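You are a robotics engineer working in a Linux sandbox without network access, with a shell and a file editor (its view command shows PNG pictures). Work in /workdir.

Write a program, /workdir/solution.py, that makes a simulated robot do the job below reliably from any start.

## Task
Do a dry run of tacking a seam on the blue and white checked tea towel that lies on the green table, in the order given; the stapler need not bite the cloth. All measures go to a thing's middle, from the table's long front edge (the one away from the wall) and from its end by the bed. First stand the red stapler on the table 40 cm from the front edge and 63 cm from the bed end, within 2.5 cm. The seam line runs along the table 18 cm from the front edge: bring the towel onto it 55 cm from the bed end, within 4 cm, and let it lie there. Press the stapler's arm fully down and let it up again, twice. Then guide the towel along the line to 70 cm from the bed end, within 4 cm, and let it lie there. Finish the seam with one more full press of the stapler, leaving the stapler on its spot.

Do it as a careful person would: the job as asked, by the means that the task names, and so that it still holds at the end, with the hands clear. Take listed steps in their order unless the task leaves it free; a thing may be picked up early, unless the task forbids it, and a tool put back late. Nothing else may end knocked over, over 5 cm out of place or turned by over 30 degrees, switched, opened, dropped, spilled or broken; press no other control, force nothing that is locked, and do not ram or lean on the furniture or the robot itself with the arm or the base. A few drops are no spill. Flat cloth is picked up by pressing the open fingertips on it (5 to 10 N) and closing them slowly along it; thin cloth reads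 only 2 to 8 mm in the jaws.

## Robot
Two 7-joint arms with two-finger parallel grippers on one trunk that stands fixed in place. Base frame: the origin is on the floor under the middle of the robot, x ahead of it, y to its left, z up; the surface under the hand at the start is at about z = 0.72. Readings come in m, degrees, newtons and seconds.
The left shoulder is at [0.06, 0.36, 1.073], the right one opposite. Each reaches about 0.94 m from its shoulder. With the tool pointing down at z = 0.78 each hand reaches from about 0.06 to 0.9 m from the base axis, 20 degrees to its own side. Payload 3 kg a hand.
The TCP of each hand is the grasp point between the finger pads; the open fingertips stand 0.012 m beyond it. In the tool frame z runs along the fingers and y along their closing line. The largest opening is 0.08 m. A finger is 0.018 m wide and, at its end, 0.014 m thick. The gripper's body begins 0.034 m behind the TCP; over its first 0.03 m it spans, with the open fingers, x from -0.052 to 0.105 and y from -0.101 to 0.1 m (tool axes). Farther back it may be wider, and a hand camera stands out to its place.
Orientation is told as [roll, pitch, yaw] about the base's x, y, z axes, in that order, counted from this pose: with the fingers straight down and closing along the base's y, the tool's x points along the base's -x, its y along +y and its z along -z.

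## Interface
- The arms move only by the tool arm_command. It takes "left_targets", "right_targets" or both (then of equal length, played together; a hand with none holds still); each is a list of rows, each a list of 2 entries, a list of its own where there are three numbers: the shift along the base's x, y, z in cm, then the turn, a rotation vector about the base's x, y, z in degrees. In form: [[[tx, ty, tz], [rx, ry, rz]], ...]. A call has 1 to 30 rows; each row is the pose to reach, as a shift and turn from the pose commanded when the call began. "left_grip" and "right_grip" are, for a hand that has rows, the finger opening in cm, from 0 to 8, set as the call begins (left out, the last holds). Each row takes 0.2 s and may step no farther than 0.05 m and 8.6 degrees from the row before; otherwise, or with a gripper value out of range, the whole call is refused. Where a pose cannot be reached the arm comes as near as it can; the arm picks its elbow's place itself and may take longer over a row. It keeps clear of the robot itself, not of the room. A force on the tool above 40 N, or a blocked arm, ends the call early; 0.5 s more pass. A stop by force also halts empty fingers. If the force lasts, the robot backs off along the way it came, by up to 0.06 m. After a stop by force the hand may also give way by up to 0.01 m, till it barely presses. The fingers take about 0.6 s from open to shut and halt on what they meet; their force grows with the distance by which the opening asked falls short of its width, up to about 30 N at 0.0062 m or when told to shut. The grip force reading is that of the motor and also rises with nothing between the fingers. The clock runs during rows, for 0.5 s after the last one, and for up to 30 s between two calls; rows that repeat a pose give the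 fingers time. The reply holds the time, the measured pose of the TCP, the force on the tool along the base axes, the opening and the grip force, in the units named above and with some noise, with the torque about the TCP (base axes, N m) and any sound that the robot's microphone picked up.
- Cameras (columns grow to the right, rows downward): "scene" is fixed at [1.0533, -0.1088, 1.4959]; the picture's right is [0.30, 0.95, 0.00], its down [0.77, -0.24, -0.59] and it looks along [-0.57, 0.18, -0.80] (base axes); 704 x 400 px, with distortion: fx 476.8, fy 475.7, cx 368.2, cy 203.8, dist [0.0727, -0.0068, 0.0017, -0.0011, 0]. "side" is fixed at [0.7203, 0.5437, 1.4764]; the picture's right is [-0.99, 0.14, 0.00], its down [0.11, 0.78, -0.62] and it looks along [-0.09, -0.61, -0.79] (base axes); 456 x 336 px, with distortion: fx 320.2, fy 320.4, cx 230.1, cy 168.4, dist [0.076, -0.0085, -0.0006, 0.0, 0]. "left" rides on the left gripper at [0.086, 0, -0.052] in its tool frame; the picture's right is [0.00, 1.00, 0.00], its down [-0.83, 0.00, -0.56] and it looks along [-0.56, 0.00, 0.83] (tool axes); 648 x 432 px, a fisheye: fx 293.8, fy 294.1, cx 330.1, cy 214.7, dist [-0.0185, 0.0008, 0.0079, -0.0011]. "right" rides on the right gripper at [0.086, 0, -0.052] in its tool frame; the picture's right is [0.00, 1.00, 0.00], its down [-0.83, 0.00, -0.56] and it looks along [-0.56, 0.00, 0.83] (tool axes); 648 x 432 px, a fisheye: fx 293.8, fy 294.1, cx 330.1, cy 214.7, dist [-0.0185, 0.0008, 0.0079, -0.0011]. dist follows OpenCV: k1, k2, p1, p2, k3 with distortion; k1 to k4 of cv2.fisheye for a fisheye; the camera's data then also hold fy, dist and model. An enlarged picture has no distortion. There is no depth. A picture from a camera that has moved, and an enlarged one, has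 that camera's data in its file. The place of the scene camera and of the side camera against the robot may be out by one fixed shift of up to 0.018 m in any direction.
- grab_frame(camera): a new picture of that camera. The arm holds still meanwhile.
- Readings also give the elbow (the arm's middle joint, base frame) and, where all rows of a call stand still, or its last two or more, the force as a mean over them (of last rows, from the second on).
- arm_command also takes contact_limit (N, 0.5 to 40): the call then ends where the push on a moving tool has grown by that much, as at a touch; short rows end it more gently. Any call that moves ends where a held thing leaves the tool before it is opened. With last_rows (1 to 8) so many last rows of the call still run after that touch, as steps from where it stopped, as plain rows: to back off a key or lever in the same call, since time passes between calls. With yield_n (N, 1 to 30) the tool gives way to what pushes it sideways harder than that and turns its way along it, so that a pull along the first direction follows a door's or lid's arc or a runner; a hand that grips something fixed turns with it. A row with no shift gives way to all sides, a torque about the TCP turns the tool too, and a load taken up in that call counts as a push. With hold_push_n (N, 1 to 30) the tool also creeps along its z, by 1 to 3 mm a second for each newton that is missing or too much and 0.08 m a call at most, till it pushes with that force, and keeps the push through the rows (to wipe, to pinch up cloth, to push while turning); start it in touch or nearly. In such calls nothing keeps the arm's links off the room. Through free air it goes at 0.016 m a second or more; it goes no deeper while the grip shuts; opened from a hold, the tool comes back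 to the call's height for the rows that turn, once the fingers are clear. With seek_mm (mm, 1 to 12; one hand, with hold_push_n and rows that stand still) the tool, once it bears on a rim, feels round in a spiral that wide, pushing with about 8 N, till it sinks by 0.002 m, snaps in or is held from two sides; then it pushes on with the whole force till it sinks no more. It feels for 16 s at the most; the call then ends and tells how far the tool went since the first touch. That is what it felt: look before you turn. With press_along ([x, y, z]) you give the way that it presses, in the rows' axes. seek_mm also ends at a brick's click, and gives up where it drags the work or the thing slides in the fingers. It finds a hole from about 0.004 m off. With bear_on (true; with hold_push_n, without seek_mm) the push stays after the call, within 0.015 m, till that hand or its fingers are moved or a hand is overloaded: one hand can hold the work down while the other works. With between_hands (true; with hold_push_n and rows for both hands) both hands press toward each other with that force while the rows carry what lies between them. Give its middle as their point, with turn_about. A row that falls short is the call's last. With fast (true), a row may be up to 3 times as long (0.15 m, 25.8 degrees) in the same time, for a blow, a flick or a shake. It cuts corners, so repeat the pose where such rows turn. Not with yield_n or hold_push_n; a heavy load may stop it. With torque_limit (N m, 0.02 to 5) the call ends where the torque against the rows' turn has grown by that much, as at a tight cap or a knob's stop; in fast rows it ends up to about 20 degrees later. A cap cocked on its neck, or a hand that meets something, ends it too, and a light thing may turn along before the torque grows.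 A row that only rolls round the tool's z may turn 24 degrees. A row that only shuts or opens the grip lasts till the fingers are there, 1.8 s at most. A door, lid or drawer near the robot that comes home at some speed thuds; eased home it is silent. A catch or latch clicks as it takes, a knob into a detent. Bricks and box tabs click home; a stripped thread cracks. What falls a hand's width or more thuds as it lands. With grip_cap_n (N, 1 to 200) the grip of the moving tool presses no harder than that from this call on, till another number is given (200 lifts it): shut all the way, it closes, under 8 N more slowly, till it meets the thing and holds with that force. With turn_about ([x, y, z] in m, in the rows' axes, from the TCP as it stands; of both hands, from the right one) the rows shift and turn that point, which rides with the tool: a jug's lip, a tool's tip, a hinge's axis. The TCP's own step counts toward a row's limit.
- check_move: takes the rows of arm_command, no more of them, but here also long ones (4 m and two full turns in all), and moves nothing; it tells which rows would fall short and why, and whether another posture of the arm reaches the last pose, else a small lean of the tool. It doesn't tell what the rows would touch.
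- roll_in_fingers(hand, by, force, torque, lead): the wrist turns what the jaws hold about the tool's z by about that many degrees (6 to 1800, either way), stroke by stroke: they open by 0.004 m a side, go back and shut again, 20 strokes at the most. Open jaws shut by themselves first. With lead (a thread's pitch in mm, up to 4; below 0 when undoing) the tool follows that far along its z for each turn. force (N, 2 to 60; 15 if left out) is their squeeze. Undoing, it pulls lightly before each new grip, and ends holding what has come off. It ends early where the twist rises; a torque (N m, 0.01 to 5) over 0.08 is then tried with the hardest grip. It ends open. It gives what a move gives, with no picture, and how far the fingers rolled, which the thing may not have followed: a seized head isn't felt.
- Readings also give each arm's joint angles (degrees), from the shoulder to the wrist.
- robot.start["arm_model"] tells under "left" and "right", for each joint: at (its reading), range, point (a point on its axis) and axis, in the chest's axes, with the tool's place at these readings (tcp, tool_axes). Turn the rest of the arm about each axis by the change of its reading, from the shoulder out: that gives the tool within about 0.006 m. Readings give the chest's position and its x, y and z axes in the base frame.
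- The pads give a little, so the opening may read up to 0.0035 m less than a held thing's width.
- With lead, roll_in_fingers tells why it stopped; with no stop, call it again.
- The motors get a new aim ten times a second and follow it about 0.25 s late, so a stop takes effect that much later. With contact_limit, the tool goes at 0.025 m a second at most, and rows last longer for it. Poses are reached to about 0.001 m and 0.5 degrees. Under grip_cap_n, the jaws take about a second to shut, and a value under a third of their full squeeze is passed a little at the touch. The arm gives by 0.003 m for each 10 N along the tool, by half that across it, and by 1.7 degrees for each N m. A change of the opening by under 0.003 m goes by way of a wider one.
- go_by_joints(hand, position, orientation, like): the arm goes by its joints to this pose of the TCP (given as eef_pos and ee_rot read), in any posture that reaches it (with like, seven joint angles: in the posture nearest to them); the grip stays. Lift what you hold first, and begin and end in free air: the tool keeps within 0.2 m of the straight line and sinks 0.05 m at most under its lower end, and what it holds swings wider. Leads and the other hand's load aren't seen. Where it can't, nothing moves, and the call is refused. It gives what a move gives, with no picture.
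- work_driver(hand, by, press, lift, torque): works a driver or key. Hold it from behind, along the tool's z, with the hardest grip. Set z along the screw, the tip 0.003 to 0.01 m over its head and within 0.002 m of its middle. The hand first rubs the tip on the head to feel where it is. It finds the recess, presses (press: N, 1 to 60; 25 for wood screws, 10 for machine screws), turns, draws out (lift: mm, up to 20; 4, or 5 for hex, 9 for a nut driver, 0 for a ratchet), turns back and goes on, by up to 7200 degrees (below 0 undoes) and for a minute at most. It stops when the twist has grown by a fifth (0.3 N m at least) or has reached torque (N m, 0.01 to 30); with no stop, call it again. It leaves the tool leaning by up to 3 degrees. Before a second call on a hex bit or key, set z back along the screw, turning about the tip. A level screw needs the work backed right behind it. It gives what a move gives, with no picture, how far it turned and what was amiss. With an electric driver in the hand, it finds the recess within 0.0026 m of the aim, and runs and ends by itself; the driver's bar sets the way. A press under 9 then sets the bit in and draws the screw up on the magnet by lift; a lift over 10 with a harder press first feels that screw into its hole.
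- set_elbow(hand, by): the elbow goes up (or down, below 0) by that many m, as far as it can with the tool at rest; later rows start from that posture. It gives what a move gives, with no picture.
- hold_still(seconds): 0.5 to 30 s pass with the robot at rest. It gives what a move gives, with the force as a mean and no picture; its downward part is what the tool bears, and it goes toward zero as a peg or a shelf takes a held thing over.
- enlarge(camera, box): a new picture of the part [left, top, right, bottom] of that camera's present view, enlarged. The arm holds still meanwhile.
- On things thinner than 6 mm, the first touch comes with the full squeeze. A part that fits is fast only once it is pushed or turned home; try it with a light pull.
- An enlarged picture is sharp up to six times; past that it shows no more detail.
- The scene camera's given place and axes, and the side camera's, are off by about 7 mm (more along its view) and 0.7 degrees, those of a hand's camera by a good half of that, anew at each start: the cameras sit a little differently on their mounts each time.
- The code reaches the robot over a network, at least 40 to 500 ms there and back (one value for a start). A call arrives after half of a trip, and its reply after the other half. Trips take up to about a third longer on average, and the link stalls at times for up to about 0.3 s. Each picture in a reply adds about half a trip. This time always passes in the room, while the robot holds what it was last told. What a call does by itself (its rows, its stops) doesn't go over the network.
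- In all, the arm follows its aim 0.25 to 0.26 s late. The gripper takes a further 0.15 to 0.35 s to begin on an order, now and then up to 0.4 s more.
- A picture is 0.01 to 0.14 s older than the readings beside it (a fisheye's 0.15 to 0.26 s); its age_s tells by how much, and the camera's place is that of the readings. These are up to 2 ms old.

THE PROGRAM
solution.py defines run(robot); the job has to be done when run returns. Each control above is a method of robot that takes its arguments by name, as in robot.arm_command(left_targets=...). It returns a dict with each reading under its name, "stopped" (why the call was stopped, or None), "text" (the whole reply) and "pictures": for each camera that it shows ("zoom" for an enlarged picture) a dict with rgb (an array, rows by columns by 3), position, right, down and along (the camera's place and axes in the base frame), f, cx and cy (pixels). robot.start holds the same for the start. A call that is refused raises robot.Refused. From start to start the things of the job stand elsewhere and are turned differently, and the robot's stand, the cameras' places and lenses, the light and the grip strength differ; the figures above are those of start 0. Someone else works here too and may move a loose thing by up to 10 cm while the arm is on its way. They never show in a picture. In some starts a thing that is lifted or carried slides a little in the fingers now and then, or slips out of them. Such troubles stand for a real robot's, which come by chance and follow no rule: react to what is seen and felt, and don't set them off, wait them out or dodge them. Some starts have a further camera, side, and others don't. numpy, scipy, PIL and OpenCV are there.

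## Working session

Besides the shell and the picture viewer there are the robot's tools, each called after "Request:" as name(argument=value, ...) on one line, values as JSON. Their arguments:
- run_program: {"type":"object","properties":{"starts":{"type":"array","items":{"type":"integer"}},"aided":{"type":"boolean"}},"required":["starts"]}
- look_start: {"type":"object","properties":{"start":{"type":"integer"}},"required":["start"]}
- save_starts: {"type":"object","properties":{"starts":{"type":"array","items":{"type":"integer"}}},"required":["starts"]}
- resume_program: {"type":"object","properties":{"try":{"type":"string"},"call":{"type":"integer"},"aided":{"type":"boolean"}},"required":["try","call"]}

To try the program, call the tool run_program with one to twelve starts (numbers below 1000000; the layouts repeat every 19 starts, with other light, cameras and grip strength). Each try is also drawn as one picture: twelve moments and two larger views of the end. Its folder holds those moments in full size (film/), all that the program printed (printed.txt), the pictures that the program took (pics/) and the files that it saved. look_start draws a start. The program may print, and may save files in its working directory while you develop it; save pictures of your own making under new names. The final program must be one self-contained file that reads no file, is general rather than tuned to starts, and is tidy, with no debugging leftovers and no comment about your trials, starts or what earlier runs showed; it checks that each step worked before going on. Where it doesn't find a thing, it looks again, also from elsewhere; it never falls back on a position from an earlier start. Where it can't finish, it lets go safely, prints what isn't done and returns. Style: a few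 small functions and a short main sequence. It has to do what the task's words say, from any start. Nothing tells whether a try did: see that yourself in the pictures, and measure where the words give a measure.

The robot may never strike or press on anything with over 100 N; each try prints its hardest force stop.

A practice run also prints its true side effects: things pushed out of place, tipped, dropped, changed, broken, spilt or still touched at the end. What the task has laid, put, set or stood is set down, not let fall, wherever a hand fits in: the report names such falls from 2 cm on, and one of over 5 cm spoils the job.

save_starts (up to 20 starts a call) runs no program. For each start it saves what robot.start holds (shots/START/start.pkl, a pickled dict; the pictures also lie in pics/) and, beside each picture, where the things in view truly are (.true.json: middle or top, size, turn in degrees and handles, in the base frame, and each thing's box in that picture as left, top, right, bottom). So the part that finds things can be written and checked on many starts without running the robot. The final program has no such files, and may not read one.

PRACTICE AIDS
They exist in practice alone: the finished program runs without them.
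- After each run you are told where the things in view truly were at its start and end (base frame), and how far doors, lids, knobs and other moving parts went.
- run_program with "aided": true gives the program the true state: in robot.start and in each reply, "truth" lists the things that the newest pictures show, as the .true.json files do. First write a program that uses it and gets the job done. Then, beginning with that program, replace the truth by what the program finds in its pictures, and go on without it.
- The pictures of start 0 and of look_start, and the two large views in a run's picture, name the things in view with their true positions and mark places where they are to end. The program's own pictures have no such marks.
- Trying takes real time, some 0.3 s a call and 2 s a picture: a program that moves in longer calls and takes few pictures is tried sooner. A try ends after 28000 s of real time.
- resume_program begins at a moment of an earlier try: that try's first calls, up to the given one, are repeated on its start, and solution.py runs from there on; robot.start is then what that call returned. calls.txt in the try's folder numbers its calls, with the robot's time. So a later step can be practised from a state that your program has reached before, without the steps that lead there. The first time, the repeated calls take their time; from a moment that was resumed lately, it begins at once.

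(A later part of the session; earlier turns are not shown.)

Request:
run_program(starts=[3010,3011,3012,3013,3014,3015,3016,3017,3018,3019,3020,3021])

```text
start 3010: the program ran to its end; ended at 194 s after 98 calls; force stops 0; side effects: none; picture: runs/024_start3010/film.png
truly, at the start (base frame, m): stapler middle [0.45, -0.063, 0.736], turned 0.0 degrees; green table top [0.716, 0.036, 0.72], turned -90.0 degrees; tea towel middle [0.56, 0.342, 0.723], its own corners [[0.393, 0.456, 0.721], [0.395, 0.451, 0.723], [0.402, 0.452, 0.724], [0.406, 0.452, 0.726]], 26% lying open; stapler arm middle [0.451, -0.063, 0.761], turned to -0.0 degrees (shut 0.0, open 9.0); index card middle [0.665, -0.309, 0.72], turned -88.0 degrees; index card middle [0.758, -0.314, 0.72], turned -94.0 degrees; rubber stamp middle [0.835, -0.319, 0.759], turned -82.0 degrees; ink pad middle [0.75, -0.459, 0.728], turned -90.0 degrees
truly, at the end (base frame, m): stapler middle [0.76, 0.011, 0.736], turned 85.0 degrees; green table top [0.716, 0.036, 0.72], turned -90.0 degrees; tea towel middle [0.529, -0.047, 0.723], its own corners [[0.363, 0.067, 0.721], [0.365, 0.062, 0.723], [0.371, 0.064, 0.724], [0.376, 0.063, 0.726]], 27% lying open; stapler arm middle [0.76, 0.013, 0.761], turned to -0.0 degrees (shut 0.0, open 9.0)
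truly, parts that move: stapler arm turns from 0 (shut) to 9 (open) degrees: -0 at the start, -0 to 9 on the way, -0 at the end; front half of issue eighteen turns from 0 (shut) to 178 (open) degrees: -0 at the start, -0 to -0 on the way, -0 at the end; front half of issue sixteen turns from 0 (shut) to 178 (open) degrees: -0 at the start, -0 to -0 on the way, -0 at the end; front half of issue seventeen turns from 0 (shut) to 178 (open) degrees: -0 at the start, -0 to -0 on the way, -0 at the end; front half of issue fifteen turns from 0 (shut) to 178 (open) degrees: -0 at the start, -0 to -0 on the way, -0 at the end; front half of issue fourteen turns from 0 (shut) to 178 (open) degrees: -0 at the start, -0 to -0 on the way, -0 at the end

start 3011: the program ran to its end; ended at 186 s after 105 calls; force stops 0; side effects: none; picture: runs/024_start3011/film.png
truly, at the start (base frame, m): stapler middle [0.501, -0.318, 0.736], turned 0.0 degrees; green table top [0.716, 0.136, 0.72], turned -90.0 degrees; tea towel middle [0.56, 0.442, 0.723], its own corners [[0.393, 0.556, 0.721], [0.395, 0.551, 0.723], [0.402, 0.552, 0.724], [0.406, 0.552, 0.726]], 26% lying open; stapler arm middle [0.502, -0.318, 0.761], turned to -0.0 degrees (shut 0.0, open 9.0); index card middle [0.665, -0.192, 0.72], turned -88.0 degrees; index card middle [0.758, -0.197, 0.72], turned -94.0 degrees; ink pad middle [0.75, -0.342, 0.728], turned -90.0 degrees; rubber stamp middle [0.835, -0.202, 0.759], turned -82.0 degrees
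truly, at the end (base frame, m): stapler middle [0.756, 0.116, 0.736], turned -85.0 degrees; green table top [0.716, 0.136, 0.72], turned -90.0 degrees; tea towel middle [0.529, 0.056, 0.723], its own corners [[0.364, 0.171, 0.721], [0.366, 0.167, 0.723], [0.372, 0.168, 0.724], [0.377, 0.168, 0.726]], 26% lying open; stapler arm middle [0.756, 0.114, 0.761], turned to -0.0 degrees (shut 0.0, open 9.0)
truly, parts that move: stapler arm turns from 0 (shut) to 9 (open) degrees: -0 at the start, -0 to 9 on the way, -0 at the end; front half of issue eighteen turns from 0 (shut) to 178 (open) degrees: -0 at the start, -0 to -0 on the way, -0 at the end; front half of issue sixteen turns from 0 (shut) to 178 (open) degrees: -0 at the start, -0 to -0 on the way, -0 at the end; front half of issue seventeen turns from 0 (shut) to 178 (open) degrees: -0 at the start, -0 to -0 on the way, -0 at the end; front half of issue fifteen turns from 0 (shut) to 178 (open) degrees: -0 at the start, -0 to -0 on the way, -0 at the end; front half of issue fourteen turns from 0 (shut) to 178 (open) degrees: -0 at the start, -0 to -0 on the way, -0 at the end

start 3012: the program ran to its end; ended at 143 s after 85 calls; force stops 0; side effects: none; picture: runs/024_start3012/film.png
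truly, at the start (base frame, m): stapler middle [0.408, -0.031, 0.736], turned 0.0 degrees; green table top [0.717, 0.135, 0.72], turned -90.0 degrees; tea towel middle [0.56, 0.442, 0.723], its own corners [[0.393, 0.556, 0.721], [0.395, 0.551, 0.723], [0.402, 0.552, 0.724], [0.406, 0.552, 0.726]], 26% lying open; stapler arm middle [0.409, -0.031, 0.761], turned to -0.0 degrees (shut 0.0, open 9.0); index card middle [0.665, -0.195, 0.72], turned -88.0 degrees; index card middle [0.758, -0.2, 0.72], turned -94.0 degrees; rubber stamp middle [0.835, -0.205, 0.759], turned -82.0 degrees; ink pad middle [0.75, -0.345, 0.728], turned -90.0 degrees; plastic basket middle [0.965, -0.255, 0.769], turned -88.0 degrees
truly, at the end (base frame, m): stapler middle [0.758, 0.125, 0.736], turned -85.0 degrees; green table top [0.717, 0.135, 0.72], turned -90.0 degrees; tea towel middle [0.532, 0.052, 0.723], its own corners [[0.365, 0.164, 0.721], [0.366, 0.159, 0.723], [0.373, 0.161, 0.724], [0.378, 0.161, 0.726]], 27% lying open; stapler arm middle [0.758, 0.123, 0.761], turned to -0.0 degrees (shut 0.0, open 9.0)
truly, parts that move: stapler arm turns from 0 (shut) to 9 (open) degrees: -0 at the start, -0 to 9 on the way, -0 at the end; front half of issue eighteen turns from 0 (shut) to 178 (open) degrees: -0 at the start, -0 to -0 on the way, -0 at the end; front half of issue sixteen turns from 0 (shut) to 178 (open) degrees: -0 at the start, -0 to -0 on the way, -0 at the end; front half of issue seventeen turns from 0 (shut) to 178 (open) degrees: -0 at the start, -0 to -0 on the way, -0 at the end; front half of issue fifteen turns from 0 (shut) to 178 (open) degrees: -0 at the start, -0 to -0 on the way, -0 at the end; front half of issue fourteen turns from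 0 (shut) to 178 (open) degrees: -0 at the start, -0 to -0 on the way, -0 at the end

start 3013: the program ran to its end; ended at 147 s after 85 calls; force stops 0; side effects: none; picture: runs/024_start3013/film.png
truly, at the start (base frame, m): stapler middle [0.52, -0.087, 0.736], turned 0.0 degrees; green table top [0.767, 0.035, 0.72], turned -90.0 degrees; tea towel middle [0.61, 0.342, 0.723], its own corners [[0.443, 0.456, 0.721], [0.445, 0.451, 0.723], [0.452, 0.452, 0.724], [0.456, 0.452, 0.726]], 26% lying open; stapler arm middle [0.521, -0.087, 0.761], turned to -0.0 degrees (shut 0.0, open 9.0); index card middle [0.715, -0.293, 0.72], turned -88.0 degrees; index card middle [0.808, -0.298, 0.72], turned -94.0 degrees; ink pad middle [0.8, -0.443, 0.728], turned -90.0 degrees; rubber stamp middle [0.885, -0.303, 0.759], turned -82.0 degrees
truly, at the end (base frame, m): stapler middle [0.802, 0.025, 0.736], turned -70.0 degrees; green table top [0.767, 0.035, 0.72], turned -90.0 degrees; tea towel middle [0.578, -0.048, 0.723], its own corners [[0.412, 0.067, 0.721], [0.413, 0.062, 0.723], [0.42, 0.063, 0.724], [0.425, 0.063, 0.726]], 27% lying open; stapler arm middle [0.802, 0.024, 0.761], turned to -0.0 degrees (shut 0.0, open 9.0)
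truly, parts that move: stapler arm turns from 0 (shut) to 9 (open) degrees: -0 at the start, -0 to 9 on the way, -0 at the end; front half of issue eighteen turns from 0 (shut) to 178 (open) degrees: -0 at the start, -0 to -0 on the way, -0 at the end; front half of issue sixteen turns from 0 (shut) to 178 (open) degrees: -0 at the start, -0 to -0 on the way, -0 at the end; front half of issue seventeen turns from 0 (shut) to 178 (open) degrees: -0 at the start, -0 to -0 on the way, -0 at the end; front half of issue fifteen turns from 0 (shut) to 178 (open) degrees: -0 at the start, -0 to -0 on the way, -0 at the end; front half of issue fourteen turns from 0 (shut) to 178 (open) degrees: -0 at the start, -0 to -0 on the way, -0 at the end

start 3014: the program ran to its end; ended at 156 s after 87 calls; force stops 0; side effects: none; picture: runs/024_start3014/film.png
truly, at the start (base frame, m): stapler middle [0.457, 0.138, 0.736], turned 0.0 degrees; green table top [0.717, 0.085, 0.72], turned -90.0 degrees; tea towel middle [0.56, 0.392, 0.723], its own corners [[0.393, 0.506, 0.721], [0.395, 0.501, 0.723], [0.402, 0.502, 0.724], [0.406, 0.502, 0.726]], 26% lying open; stapler arm middle [0.458, 0.138, 0.761], turned to -0.0 degrees (shut 0.0, open 9.0); index card middle [0.665, -0.114, 0.72], turned -88.0 degrees; index card middle [0.758, -0.119, 0.72], turned -94.0 degrees; ink pad middle [0.75, -0.264, 0.728], turned -90.0 degrees; rubber stamp middle [0.835, -0.124, 0.759], turned -82.0 degrees; plastic basket middle [0.965, -0.174, 0.769], turned -88.0 degrees
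truly, at the end (base frame, m): stapler middle [0.756, 0.068, 0.736], turned -85.0 degrees; green table top [0.717, 0.085, 0.72], turned -90.0 degrees; tea towel middle [0.526, 0.004, 0.723], its own corners [[0.36, 0.12, 0.721], [0.362, 0.115, 0.723], [0.369, 0.116, 0.724], [0.373, 0.116, 0.726]], 26% lying open; stapler arm middle [0.757, 0.067, 0.761], turned to -0.0 degrees (shut 0.0, open 9.0)
truly, parts that move: stapler arm turns from 0 (shut) to 9 (open) degrees: -0 at the start, -0 to 9 on the way, -0 at the end; front half of issue eighteen turns from 0 (shut) to 178 (open) degrees: -0 at the start, -0 to -0 on the way, -0 at the end; front half of issue sixteen turns from 0 (shut) to 178 (open) degrees: -0 at the start, -0 to -0 on the way, -0 at the end; front half of issue seventeen turns from 0 (shut) to 178 (open) degrees: -0 at the start, -0 to -0 on the way, -0 at the end; front half of issue fifteen turns from 0 (shut) to 178 (open) degrees: -0 at the start, -0 to -0 on the way, -0 at the end; front half of issue fourteen turns from 0 (shut) to 178 (open) degrees: -0 at the start, -0 to -0 on the way, -0 at the end

start 3015: the program ran to its end; ended at 145 s after 83 calls; force stops 0; side effects: none; picture: runs/024_start3015/film.png
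truly, at the start (base frame, m): stapler middle [0.659, 0.026, 0.736], turned 0.0 degrees; green table top [0.667, 0.136, 0.72], turned -90.0 degrees; tea towel middle [0.51, 0.442, 0.723], its own corners [[0.343, 0.556, 0.721], [0.345, 0.551, 0.723], [0.352, 0.552, 0.724], [0.356, 0.552, 0.726]], 26% lying open; stapler arm middle [0.66, 0.026, 0.761], turned to -0.0 degrees (shut 0.0, open 9.0); index card middle [0.615, -0.069, 0.72], turned -88.0 degrees; ink pad middle [0.7, -0.219, 0.728], turned -90.0 degrees; index card middle [0.708, -0.074, 0.72], turned -94.0 degrees; rubber stamp middle [0.785, -0.079, 0.759], turned -82.0 degrees
truly, at the end (base frame, m): stapler middle [0.7, 0.121, 0.736], turned -85.0 degrees; green table top [0.667, 0.136, 0.72], turned -90.0 degrees; tea towel middle [0.48, 0.055, 0.723], its own corners [[0.315, 0.17, 0.721], [0.316, 0.166, 0.723], [0.323, 0.167, 0.724], [0.328, 0.167, 0.726]], 26% lying open; stapler arm middle [0.7, 0.12, 0.761], turned to -0.0 degrees (shut 0.0, open 9.0)
truly, parts that move: stapler arm turns from 0 (shut) to 9 (open) degrees: -0 at the start, -0 to 9 on the way, -0 at the end; front half of issue eighteen turns from 0 (shut) to 178 (open) degrees: -0 at the start, -0 to -0 on the way, -0 at the end; front half of issue sixteen turns from 0 (shut) to 178 (open) degrees: -0 at the start, -0 to -0 on the way, -0 at the end; front half of issue seventeen turns from 0 (shut) to 178 (open) degrees: -0 at the start, -0 to -0 on the way, -0 at the end; front half of issue fifteen turns from 0 (shut) to 178 (open) degrees: -0 at the start, -0 to -0 on the way, -0 at the end; front half of issue fourteen turns from 0 (shut) to 178 (open) degrees: -0 at the start, -0 to -0 on the way, -0 at the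 end

start 3016: the program ran to its end; ended at 208 s after 106 calls; force stops 0; side effects: none; picture: runs/024_start3016/film.png
truly, at the start (base frame, m): stapler middle [0.463, -0.406, 0.736], turned 0.0 degrees; green table top [0.717, 0.085, 0.72], turned -90.0 degrees; tea towel middle [0.56, 0.392, 0.723], its own corners [[0.393, 0.506, 0.721], [0.395, 0.501, 0.723], [0.402, 0.502, 0.724], [0.406, 0.502, 0.726]], 26% lying open; stapler arm middle [0.464, -0.406, 0.761], turned to -0.0 degrees (shut 0.0, open 9.0); index card middle [0.665, -0.262, 0.72], turned -88.0 degrees; ink pad middle [0.75, -0.412, 0.728], turned -90.0 degrees; index card middle [0.758, -0.267, 0.72], turned -94.0 degrees; rubber stamp middle [0.835, -0.272, 0.759], turned -82.0 degrees
truly, at the end (base frame, m): stapler middle [0.756, 0.066, 0.736], turned 85.0 degrees; green table top [0.717, 0.085, 0.72], turned -90.0 degrees; tea towel middle [0.524, 0.007, 0.723], its own corners [[0.359, 0.123, 0.721], [0.361, 0.118, 0.723], [0.367, 0.119, 0.724], [0.372, 0.119, 0.726]], 26% lying open; stapler arm middle [0.756, 0.067, 0.761], turned to -0.0 degrees (shut 0.0, open 9.0)
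truly, parts that move: stapler arm turns from 0 (shut) to 9 (open) degrees: -0 at the start, -0 to 9 on the way, -0 at the end; front half of issue eighteen turns from 0 (shut) to 178 (open) degrees: -0 at the start, -0 to -0 on the way, -0 at the end; front half of issue sixteen turns from 0 (shut) to 178 (open) degrees: -0 at the start, -0 to -0 on the way, -0 at the end; front half of issue seventeen turns from 0 (shut) to 178 (open) degrees: -0 at the start, -0 to -0 on the way, -0 at the end; front half of issue fifteen turns from 0 (shut) to 178 (open) degrees: -0 at the start, -0 to -0 on the way, -0 at the end; front half of issue fourteen turns from 0 (shut) to 178 (open) degrees: -0 at the start, -0 to -0 on the way, -0 at the end

start 3017: the program ran to its end; ended at 186 s after 98 calls; force stops 0; side effects: none; picture: runs/024_start3017/film.png
truly, at the start (base frame, m): stapler middle [0.526, -0.23, 0.736], turned 0.0 degrees; green table top [0.767, 0.085, 0.72], turned -90.0 degrees; tea towel middle [0.61, 0.392, 0.723], its own corners [[0.443, 0.506, 0.721], [0.445, 0.501, 0.723], [0.452, 0.502, 0.724], [0.456, 0.502, 0.726]], 26% lying open; stapler arm middle [0.527, -0.23, 0.761], turned to -0.0 degrees (shut 0.0, open 9.0); ink pad middle [0.8, -0.283, 0.728], turned -90.0 degrees; index card middle [0.715, -0.133, 0.72], turned -88.0 degrees; index card middle [0.808, -0.138, 0.72], turned -94.0 degrees; rubber stamp middle [0.885, -0.143, 0.759], turned -82.0 degrees
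truly, at the end (base frame, m): stapler middle [0.804, 0.08, 0.736], turned -86.0 degrees; green table top [0.767, 0.085, 0.72], turned -90.0 degrees; tea towel middle [0.58, 0.007, 0.723], its own corners [[0.414, 0.122, 0.721], [0.416, 0.117, 0.723], [0.422, 0.118, 0.724], [0.427, 0.118, 0.726]], 26% lying open; stapler arm middle [0.804, 0.079, 0.761], turned to -0.0 degrees (shut 0.0, open 9.0)
truly, parts that move: stapler arm turns from 0 (shut) to 9 (open) degrees: -0 at the start, -0 to 9 on the way, -0 at the end; front half of issue eighteen turns from 0 (shut) to 178 (open) degrees: -0 at the start, -0 to -0 on the way, -0 at the end; front half of issue sixteen turns from 0 (shut) to 178 (open) degrees: -0 at the start, -0 to -0 on the way, -0 at the end; front half of issue seventeen turns from 0 (shut) to 178 (open) degrees: -0 at the start, -0 to -0 on the way, -0 at the end; front half of issue fifteen turns from 0 (shut) to 178 (open) degrees: -0 at the start, -0 to -0 on the way, -0 at the end; front half of issue fourteen turns from 0 (shut) to 178 (open) degrees: -0 at the start, -0 to -0 on the way, -0 at the end

start 3018: the program ran to its end; ended at 264 s after 129 calls; force stops 0; side effects: none; picture: runs/024_start3018/film.png
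truly, at the start (base frame, m): stapler middle [0.435, -0.455, 0.736], turned 0.0 degrees; green table top [0.716, 0.086, 0.72], turned -90.0 degrees; tea towel middle [0.56, 0.392, 0.723], its own corners [[0.393, 0.506, 0.721], [0.395, 0.501, 0.723], [0.402, 0.502, 0.724], [0.406, 0.502, 0.726]], 26% lying open; stapler arm middle [0.436, -0.455, 0.761], turned to -0.0 degrees (shut 0.0, open 9.0); index card middle [0.635, -0.31, 0.72], turned -88.0 degrees; index card middle [0.728, -0.315, 0.72], turned -94.0 degrees; rubber stamp middle [0.805, -0.32, 0.759], turned -82.0 degrees; ink pad middle [0.72, -0.46, 0.728], turned -90.0 degrees; plastic basket middle [0.935, -0.37, 0.769], turned -88.0 degrees
truly, at the end (base frame, m): stapler middle [0.747, 0.058, 0.736], turned 86.0 degrees; green table top [0.716, 0.086, 0.72], turned -90.0 degrees; tea towel middle [0.524, 0.006, 0.723], its own corners [[0.357, 0.12, 0.721], [0.359, 0.115, 0.723], [0.366, 0.116, 0.724], [0.371, 0.116, 0.726]], 26% lying open; stapler arm middle [0.747, 0.059, 0.761], turned to -0.0 degrees (shut 0.0, open 9.0)
truly, parts that move: stapler arm turns from 0 (shut) to 9 (open) degrees: -0 at the start, -0 to 9 on the way, -0 at the end; front half of issue eighteen turns from 0 (shut) to 178 (open) degrees: -0 at the start, -0 to -0 on the way, -0 at the end; front half of issue sixteen turns from 0 (shut) to 178 (open) degrees: -0 at the start, -0 to -0 on the way, -0 at the end; front half of issue seventeen turns from 0 (shut) to 178 (open) degrees: -0 at the start, -0 to -0 on the way, -0 at the end; front half of issue fifteen turns from 0 (shut) to 178 (open) degrees: -0 at the start, -0 to -0 on the way, -0 at the end; front half of issue fourteen turns from 0 (shut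) to 178 (open) degrees: -0 at the start, -0 to -0 on the way, -0 at the end
The stapler slipped out of the fingers.
The stapler slipped out of the fingers.
The stapler slipped out of the fingers.

start 3019: the program ran to its end; ended at 173 s after 103 calls; force stops 0; side effects: none; picture: runs/024_start3019/film.png
truly, at the start (base frame, m): stapler middle [0.705, 0.115, 0.736], turned 0.0 degrees; green table top [0.767, 0.086, 0.72], turned -90.0 degrees; tea towel middle [0.61, 0.392, 0.723], its own corners [[0.443, 0.506, 0.721], [0.445, 0.501, 0.723], [0.452, 0.502, 0.724], [0.456, 0.502, 0.726]], 26% lying open; stapler arm middle [0.706, 0.115, 0.761], turned to -0.0 degrees (shut 0.0, open 9.0); index card middle [0.715, -0.125, 0.72], turned -88.0 degrees; index card middle [0.808, -0.13, 0.72], turned -94.0 degrees; ink pad middle [0.8, -0.275, 0.728], turned -90.0 degrees; rubber stamp middle [0.885, -0.135, 0.759], turned -82.0 degrees; plastic basket middle [1.015, -0.185, 0.769], turned -88.0 degrees
truly, at the end (base frame, m): stapler middle [0.802, 0.067, 0.736], turned -85.0 degrees; green table top [0.767, 0.086, 0.72], turned -90.0 degrees; tea towel middle [0.578, 0.005, 0.723], its own corners [[0.41, 0.118, 0.721], [0.412, 0.113, 0.723], [0.419, 0.114, 0.724], [0.424, 0.114, 0.726]], 26% lying open; stapler arm middle [0.802, 0.066, 0.761], turned to -0.0 degrees (shut 0.0, open 9.0)
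truly, parts that move: stapler arm turns from 0 (shut) to 9 (open) degrees: -0 at the start, -0 to 9 on the way, -0 at the end; front half of issue eighteen turns from 0 (shut) to 178 (open) degrees: -0 at the start, -0 to -0 on the way, -0 at the end; front half of issue sixteen turns from 0 (shut) to 178 (open) degrees: -0 at the start, -0 to -0 on the way, -0 at the end; front half of issue seventeen turns from 0 (shut) to 178 (open) degrees: -0 at the start, -0 to -0 on the way, -0 at the end; front half of issue fifteen turns from 0 (shut) to 178 (open) degrees: -0 at the start, -0 to -0 on the way, -0 at the end; front half of issue fourteen turns from 0 (shut) to 178 (open) degrees: -0 at the start, -0 to -0 on the way, -0 at the end
The grip missed.
The stapler slipped out of the fingers.

start 3020: the program ran to its end; ended at 168 s after 91 calls; force stops 0; side effects: none; picture: runs/024_start3020/film.png
truly, at the start (base frame, m): stapler middle [0.45, -0.091, 0.736], turned 0.0 degrees; green table top [0.667, 0.135, 0.72], turned -90.0 degrees; tea towel middle [0.51, 0.442, 0.723], its own corners [[0.343, 0.556, 0.721], [0.345, 0.551, 0.723], [0.352, 0.552, 0.724], [0.356, 0.552, 0.726]], 26% lying open; stapler arm middle [0.451, -0.091, 0.761], turned to -0.0 degrees (shut 0.0, open 9.0); index card middle [0.615, -0.215, 0.72], turned -88.0 degrees; rubber stamp middle [0.785, -0.225, 0.759], turned -82.0 degrees; index card middle [0.708, -0.22, 0.72], turned -94.0 degrees; ink pad middle [0.7, -0.365, 0.728], turned -90.0 degrees; plastic basket middle [0.915, -0.275, 0.769], turned -88.0 degrees
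truly, at the end (base frame, m): stapler middle [0.702, 0.116, 0.736], turned 85.0 degrees; green table top [0.667, 0.135, 0.72], turned -90.0 degrees; tea towel middle [0.479, 0.056, 0.723], its own corners [[0.313, 0.171, 0.721], [0.315, 0.166, 0.723], [0.322, 0.167, 0.724], [0.326, 0.167, 0.726]], 26% lying open; stapler arm middle [0.702, 0.118, 0.761], turned to -0.0 degrees (shut 0.0, open 9.0)
truly, parts that move: stapler arm turns from 0 (shut) to 9 (open) degrees: -0 at the start, -0 to 9 on the way, -0 at the end; front half of issue eighteen turns from 0 (shut) to 178 (open) degrees: -0 at the start, -0 to -0 on the way, -0 at the end; front half of issue sixteen turns from 0 (shut) to 178 (open) degrees: -0 at the start, -0 to -0 on the way, -0 at the end; front half of issue seventeen turns from 0 (shut) to 178 (open) degrees: -0 at the start, -0 to -0 on the way, -0 at the end; front half of issue fifteen turns from 0 (shut) to 178 (open) degrees: -0 at the start, -0 to -0 on the way, -0 at the end; front half of issue fourteen turns from 0 (shut) to 178 (open) degrees: -0 at the start, -0 to -0 on the way, -0 at the end

start 3021: the program ran to its end; ended at 214 s after 104 calls; force stops 0; side effects: none; picture: runs/024_start3021/film.png
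truly, at the start (base frame, m): stapler middle [0.708, -0.157, 0.736], turned 0.0 degrees; green table top [0.767, 0.035, 0.72], turned -90.0 degrees; tea towel middle [0.61, 0.342, 0.723], its own corners [[0.443, 0.456, 0.721], [0.445, 0.451, 0.723], [0.452, 0.452, 0.724], [0.456, 0.452, 0.726]], 26% lying open; stapler arm middle [0.709, -0.157, 0.761], turned to -0.0 degrees (shut 0.0, open 9.0); index card middle [0.715, -0.274, 0.72], turned -88.0 degrees; index card middle [0.808, -0.279, 0.72], turned -94.0 degrees; ink pad middle [0.8, -0.424, 0.728], turned -90.0 degrees; rubber stamp middle [0.885, -0.284, 0.759], turned -82.0 degrees
truly, at the end (base frame, m): stapler middle [0.803, 0.024, 0.736], turned -79.0 degrees; green table top [0.767, 0.035, 0.72], turned -90.0 degrees; tea towel middle [0.577, -0.045, 0.723], its own corners [[0.409, 0.067, 0.721], [0.411, 0.062, 0.723], [0.418, 0.064, 0.724], [0.423, 0.064, 0.726]], 26% lying open; stapler arm middle [0.803, 0.022, 0.761], turned to -0.0 degrees (shut 0.0, open 9.0)
truly, parts that move: stapler arm turns from 0 (shut) to 9 (open) degrees: -0 at the start, -0 to 9 on the way, -0 at the end; front half of issue eighteen turns from 0 (shut) to 178 (open) degrees: -0 at the start, -0 to -0 on the way, -0 at the end; front half of issue sixteen turns from 0 (shut) to 178 (open) degrees: -0 at the start, -0 to -0 on the way, -0 at the end; front half of issue seventeen turns from 0 (shut) to 178 (open) degrees: -0 at the start, -0 to -0 on the way, -0 at the end; front half of issue fifteen turns from 0 (shut) to 178 (open) degrees: -0 at the start, -0 to -0 on the way, -0 at the end; front half of issue fourteen turns from 0 (shut) to 178 (open) degrees: -0 at the start, -0 to -0 on the way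, -0 at the end
```

```bash
cd /workdir && python dev/verify.py 024
```

```text
3010 L8 S:309 S:9 W1:234 W1:238 W1:3 S:9 PRESS S:9 PRESS W1:3 W2:4 S:9 W2:5 S:9 PRESS S:10 W2:4 | 
3011 L9 S:510 S:223 S:3 W1:244 W1:244 W1:11 S:3 S:2 PRESS S:4 S:3 PRESS W1:11 W2:8 S:4 S:3 PRESS S:3 W2:8 | 
3012 L10 S:369 S:1 W1:229 W1:237 W1:2 S:1 PRESS S:1 PRESS W1:4 W2:5 S:2 S:1 PRESS S:1 W2:5 | 
3013 L11 S:293 S:4 W1:239 W1:243 W1:5 S:3 S:4 PRESS S:4 S:3 PRESS W1:9 W2:6 S:4 S:3 PRESS S:4 W2:5 | 
3014 L12 S:303 S:4 W1:243 W1:241 W1:7 S:4 PRESS S:4 PRESS W1:8 W2:7 S:4 S:5 PRESS S:5 W2:7 | 
3015 L13 S:100 S:3 W1:237 W1:242 W1:8 S:3 PRESS S:3 PRESS W1:10 W2:10 S:2 S:3 PRESS S:4 W2:11 | 
3016 L14 S:558 S:239 S:240 S:9 W1:235 W1:238 W1:4 S:7 PRESS S:8 PRESS W1:2 W2:7 S:8 PRESS S:8 W2:7 | 
3017 L15 S:408 S:229 S:15 W1:249 W1:251 W1:14 S:15 PRESS S:16 S:15 PRESS W1:14 W2:16 S:16 PRESS S:16 W2:15 | 
3018 L16 S:613 S:450 S:448 S:none S:358 S:334 S:347 S:4 W1:240 W1:235 W1:14 S:5 PRESS S:5 PRESS W1:14 W2:15 S:4 PRESS S:5 W2:14 | The stapler slipped out of the fingers. The stapler slipped out of the fingers. The stapler slipped out of the fingers. 
3019 L17 S:113 S:152 S:158 S:160 S:6 W1:248 W1:245 W1:13 S:4 S:5 PRESS S:5 PRESS W1:15 W2:9 S:6 S:5 PRESS S:6 W2:10 | The grip missed. The stapler slipped out of the fingers. 
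3020 L18 S:327 S:5 W1:241 W1:244 W1:10 S:5 PRESS S:5 PRESS W1:9 W2:8 S:5 PRESS S:5 W2:8 | 
3021 L0 S:none S:201 S:230 S:8 W1:245 W1:247 W1:9 S:8 PRESS S:9 PRESS W1:9 W2:11 S:8 PRESS S:9 W2:11 | 
```

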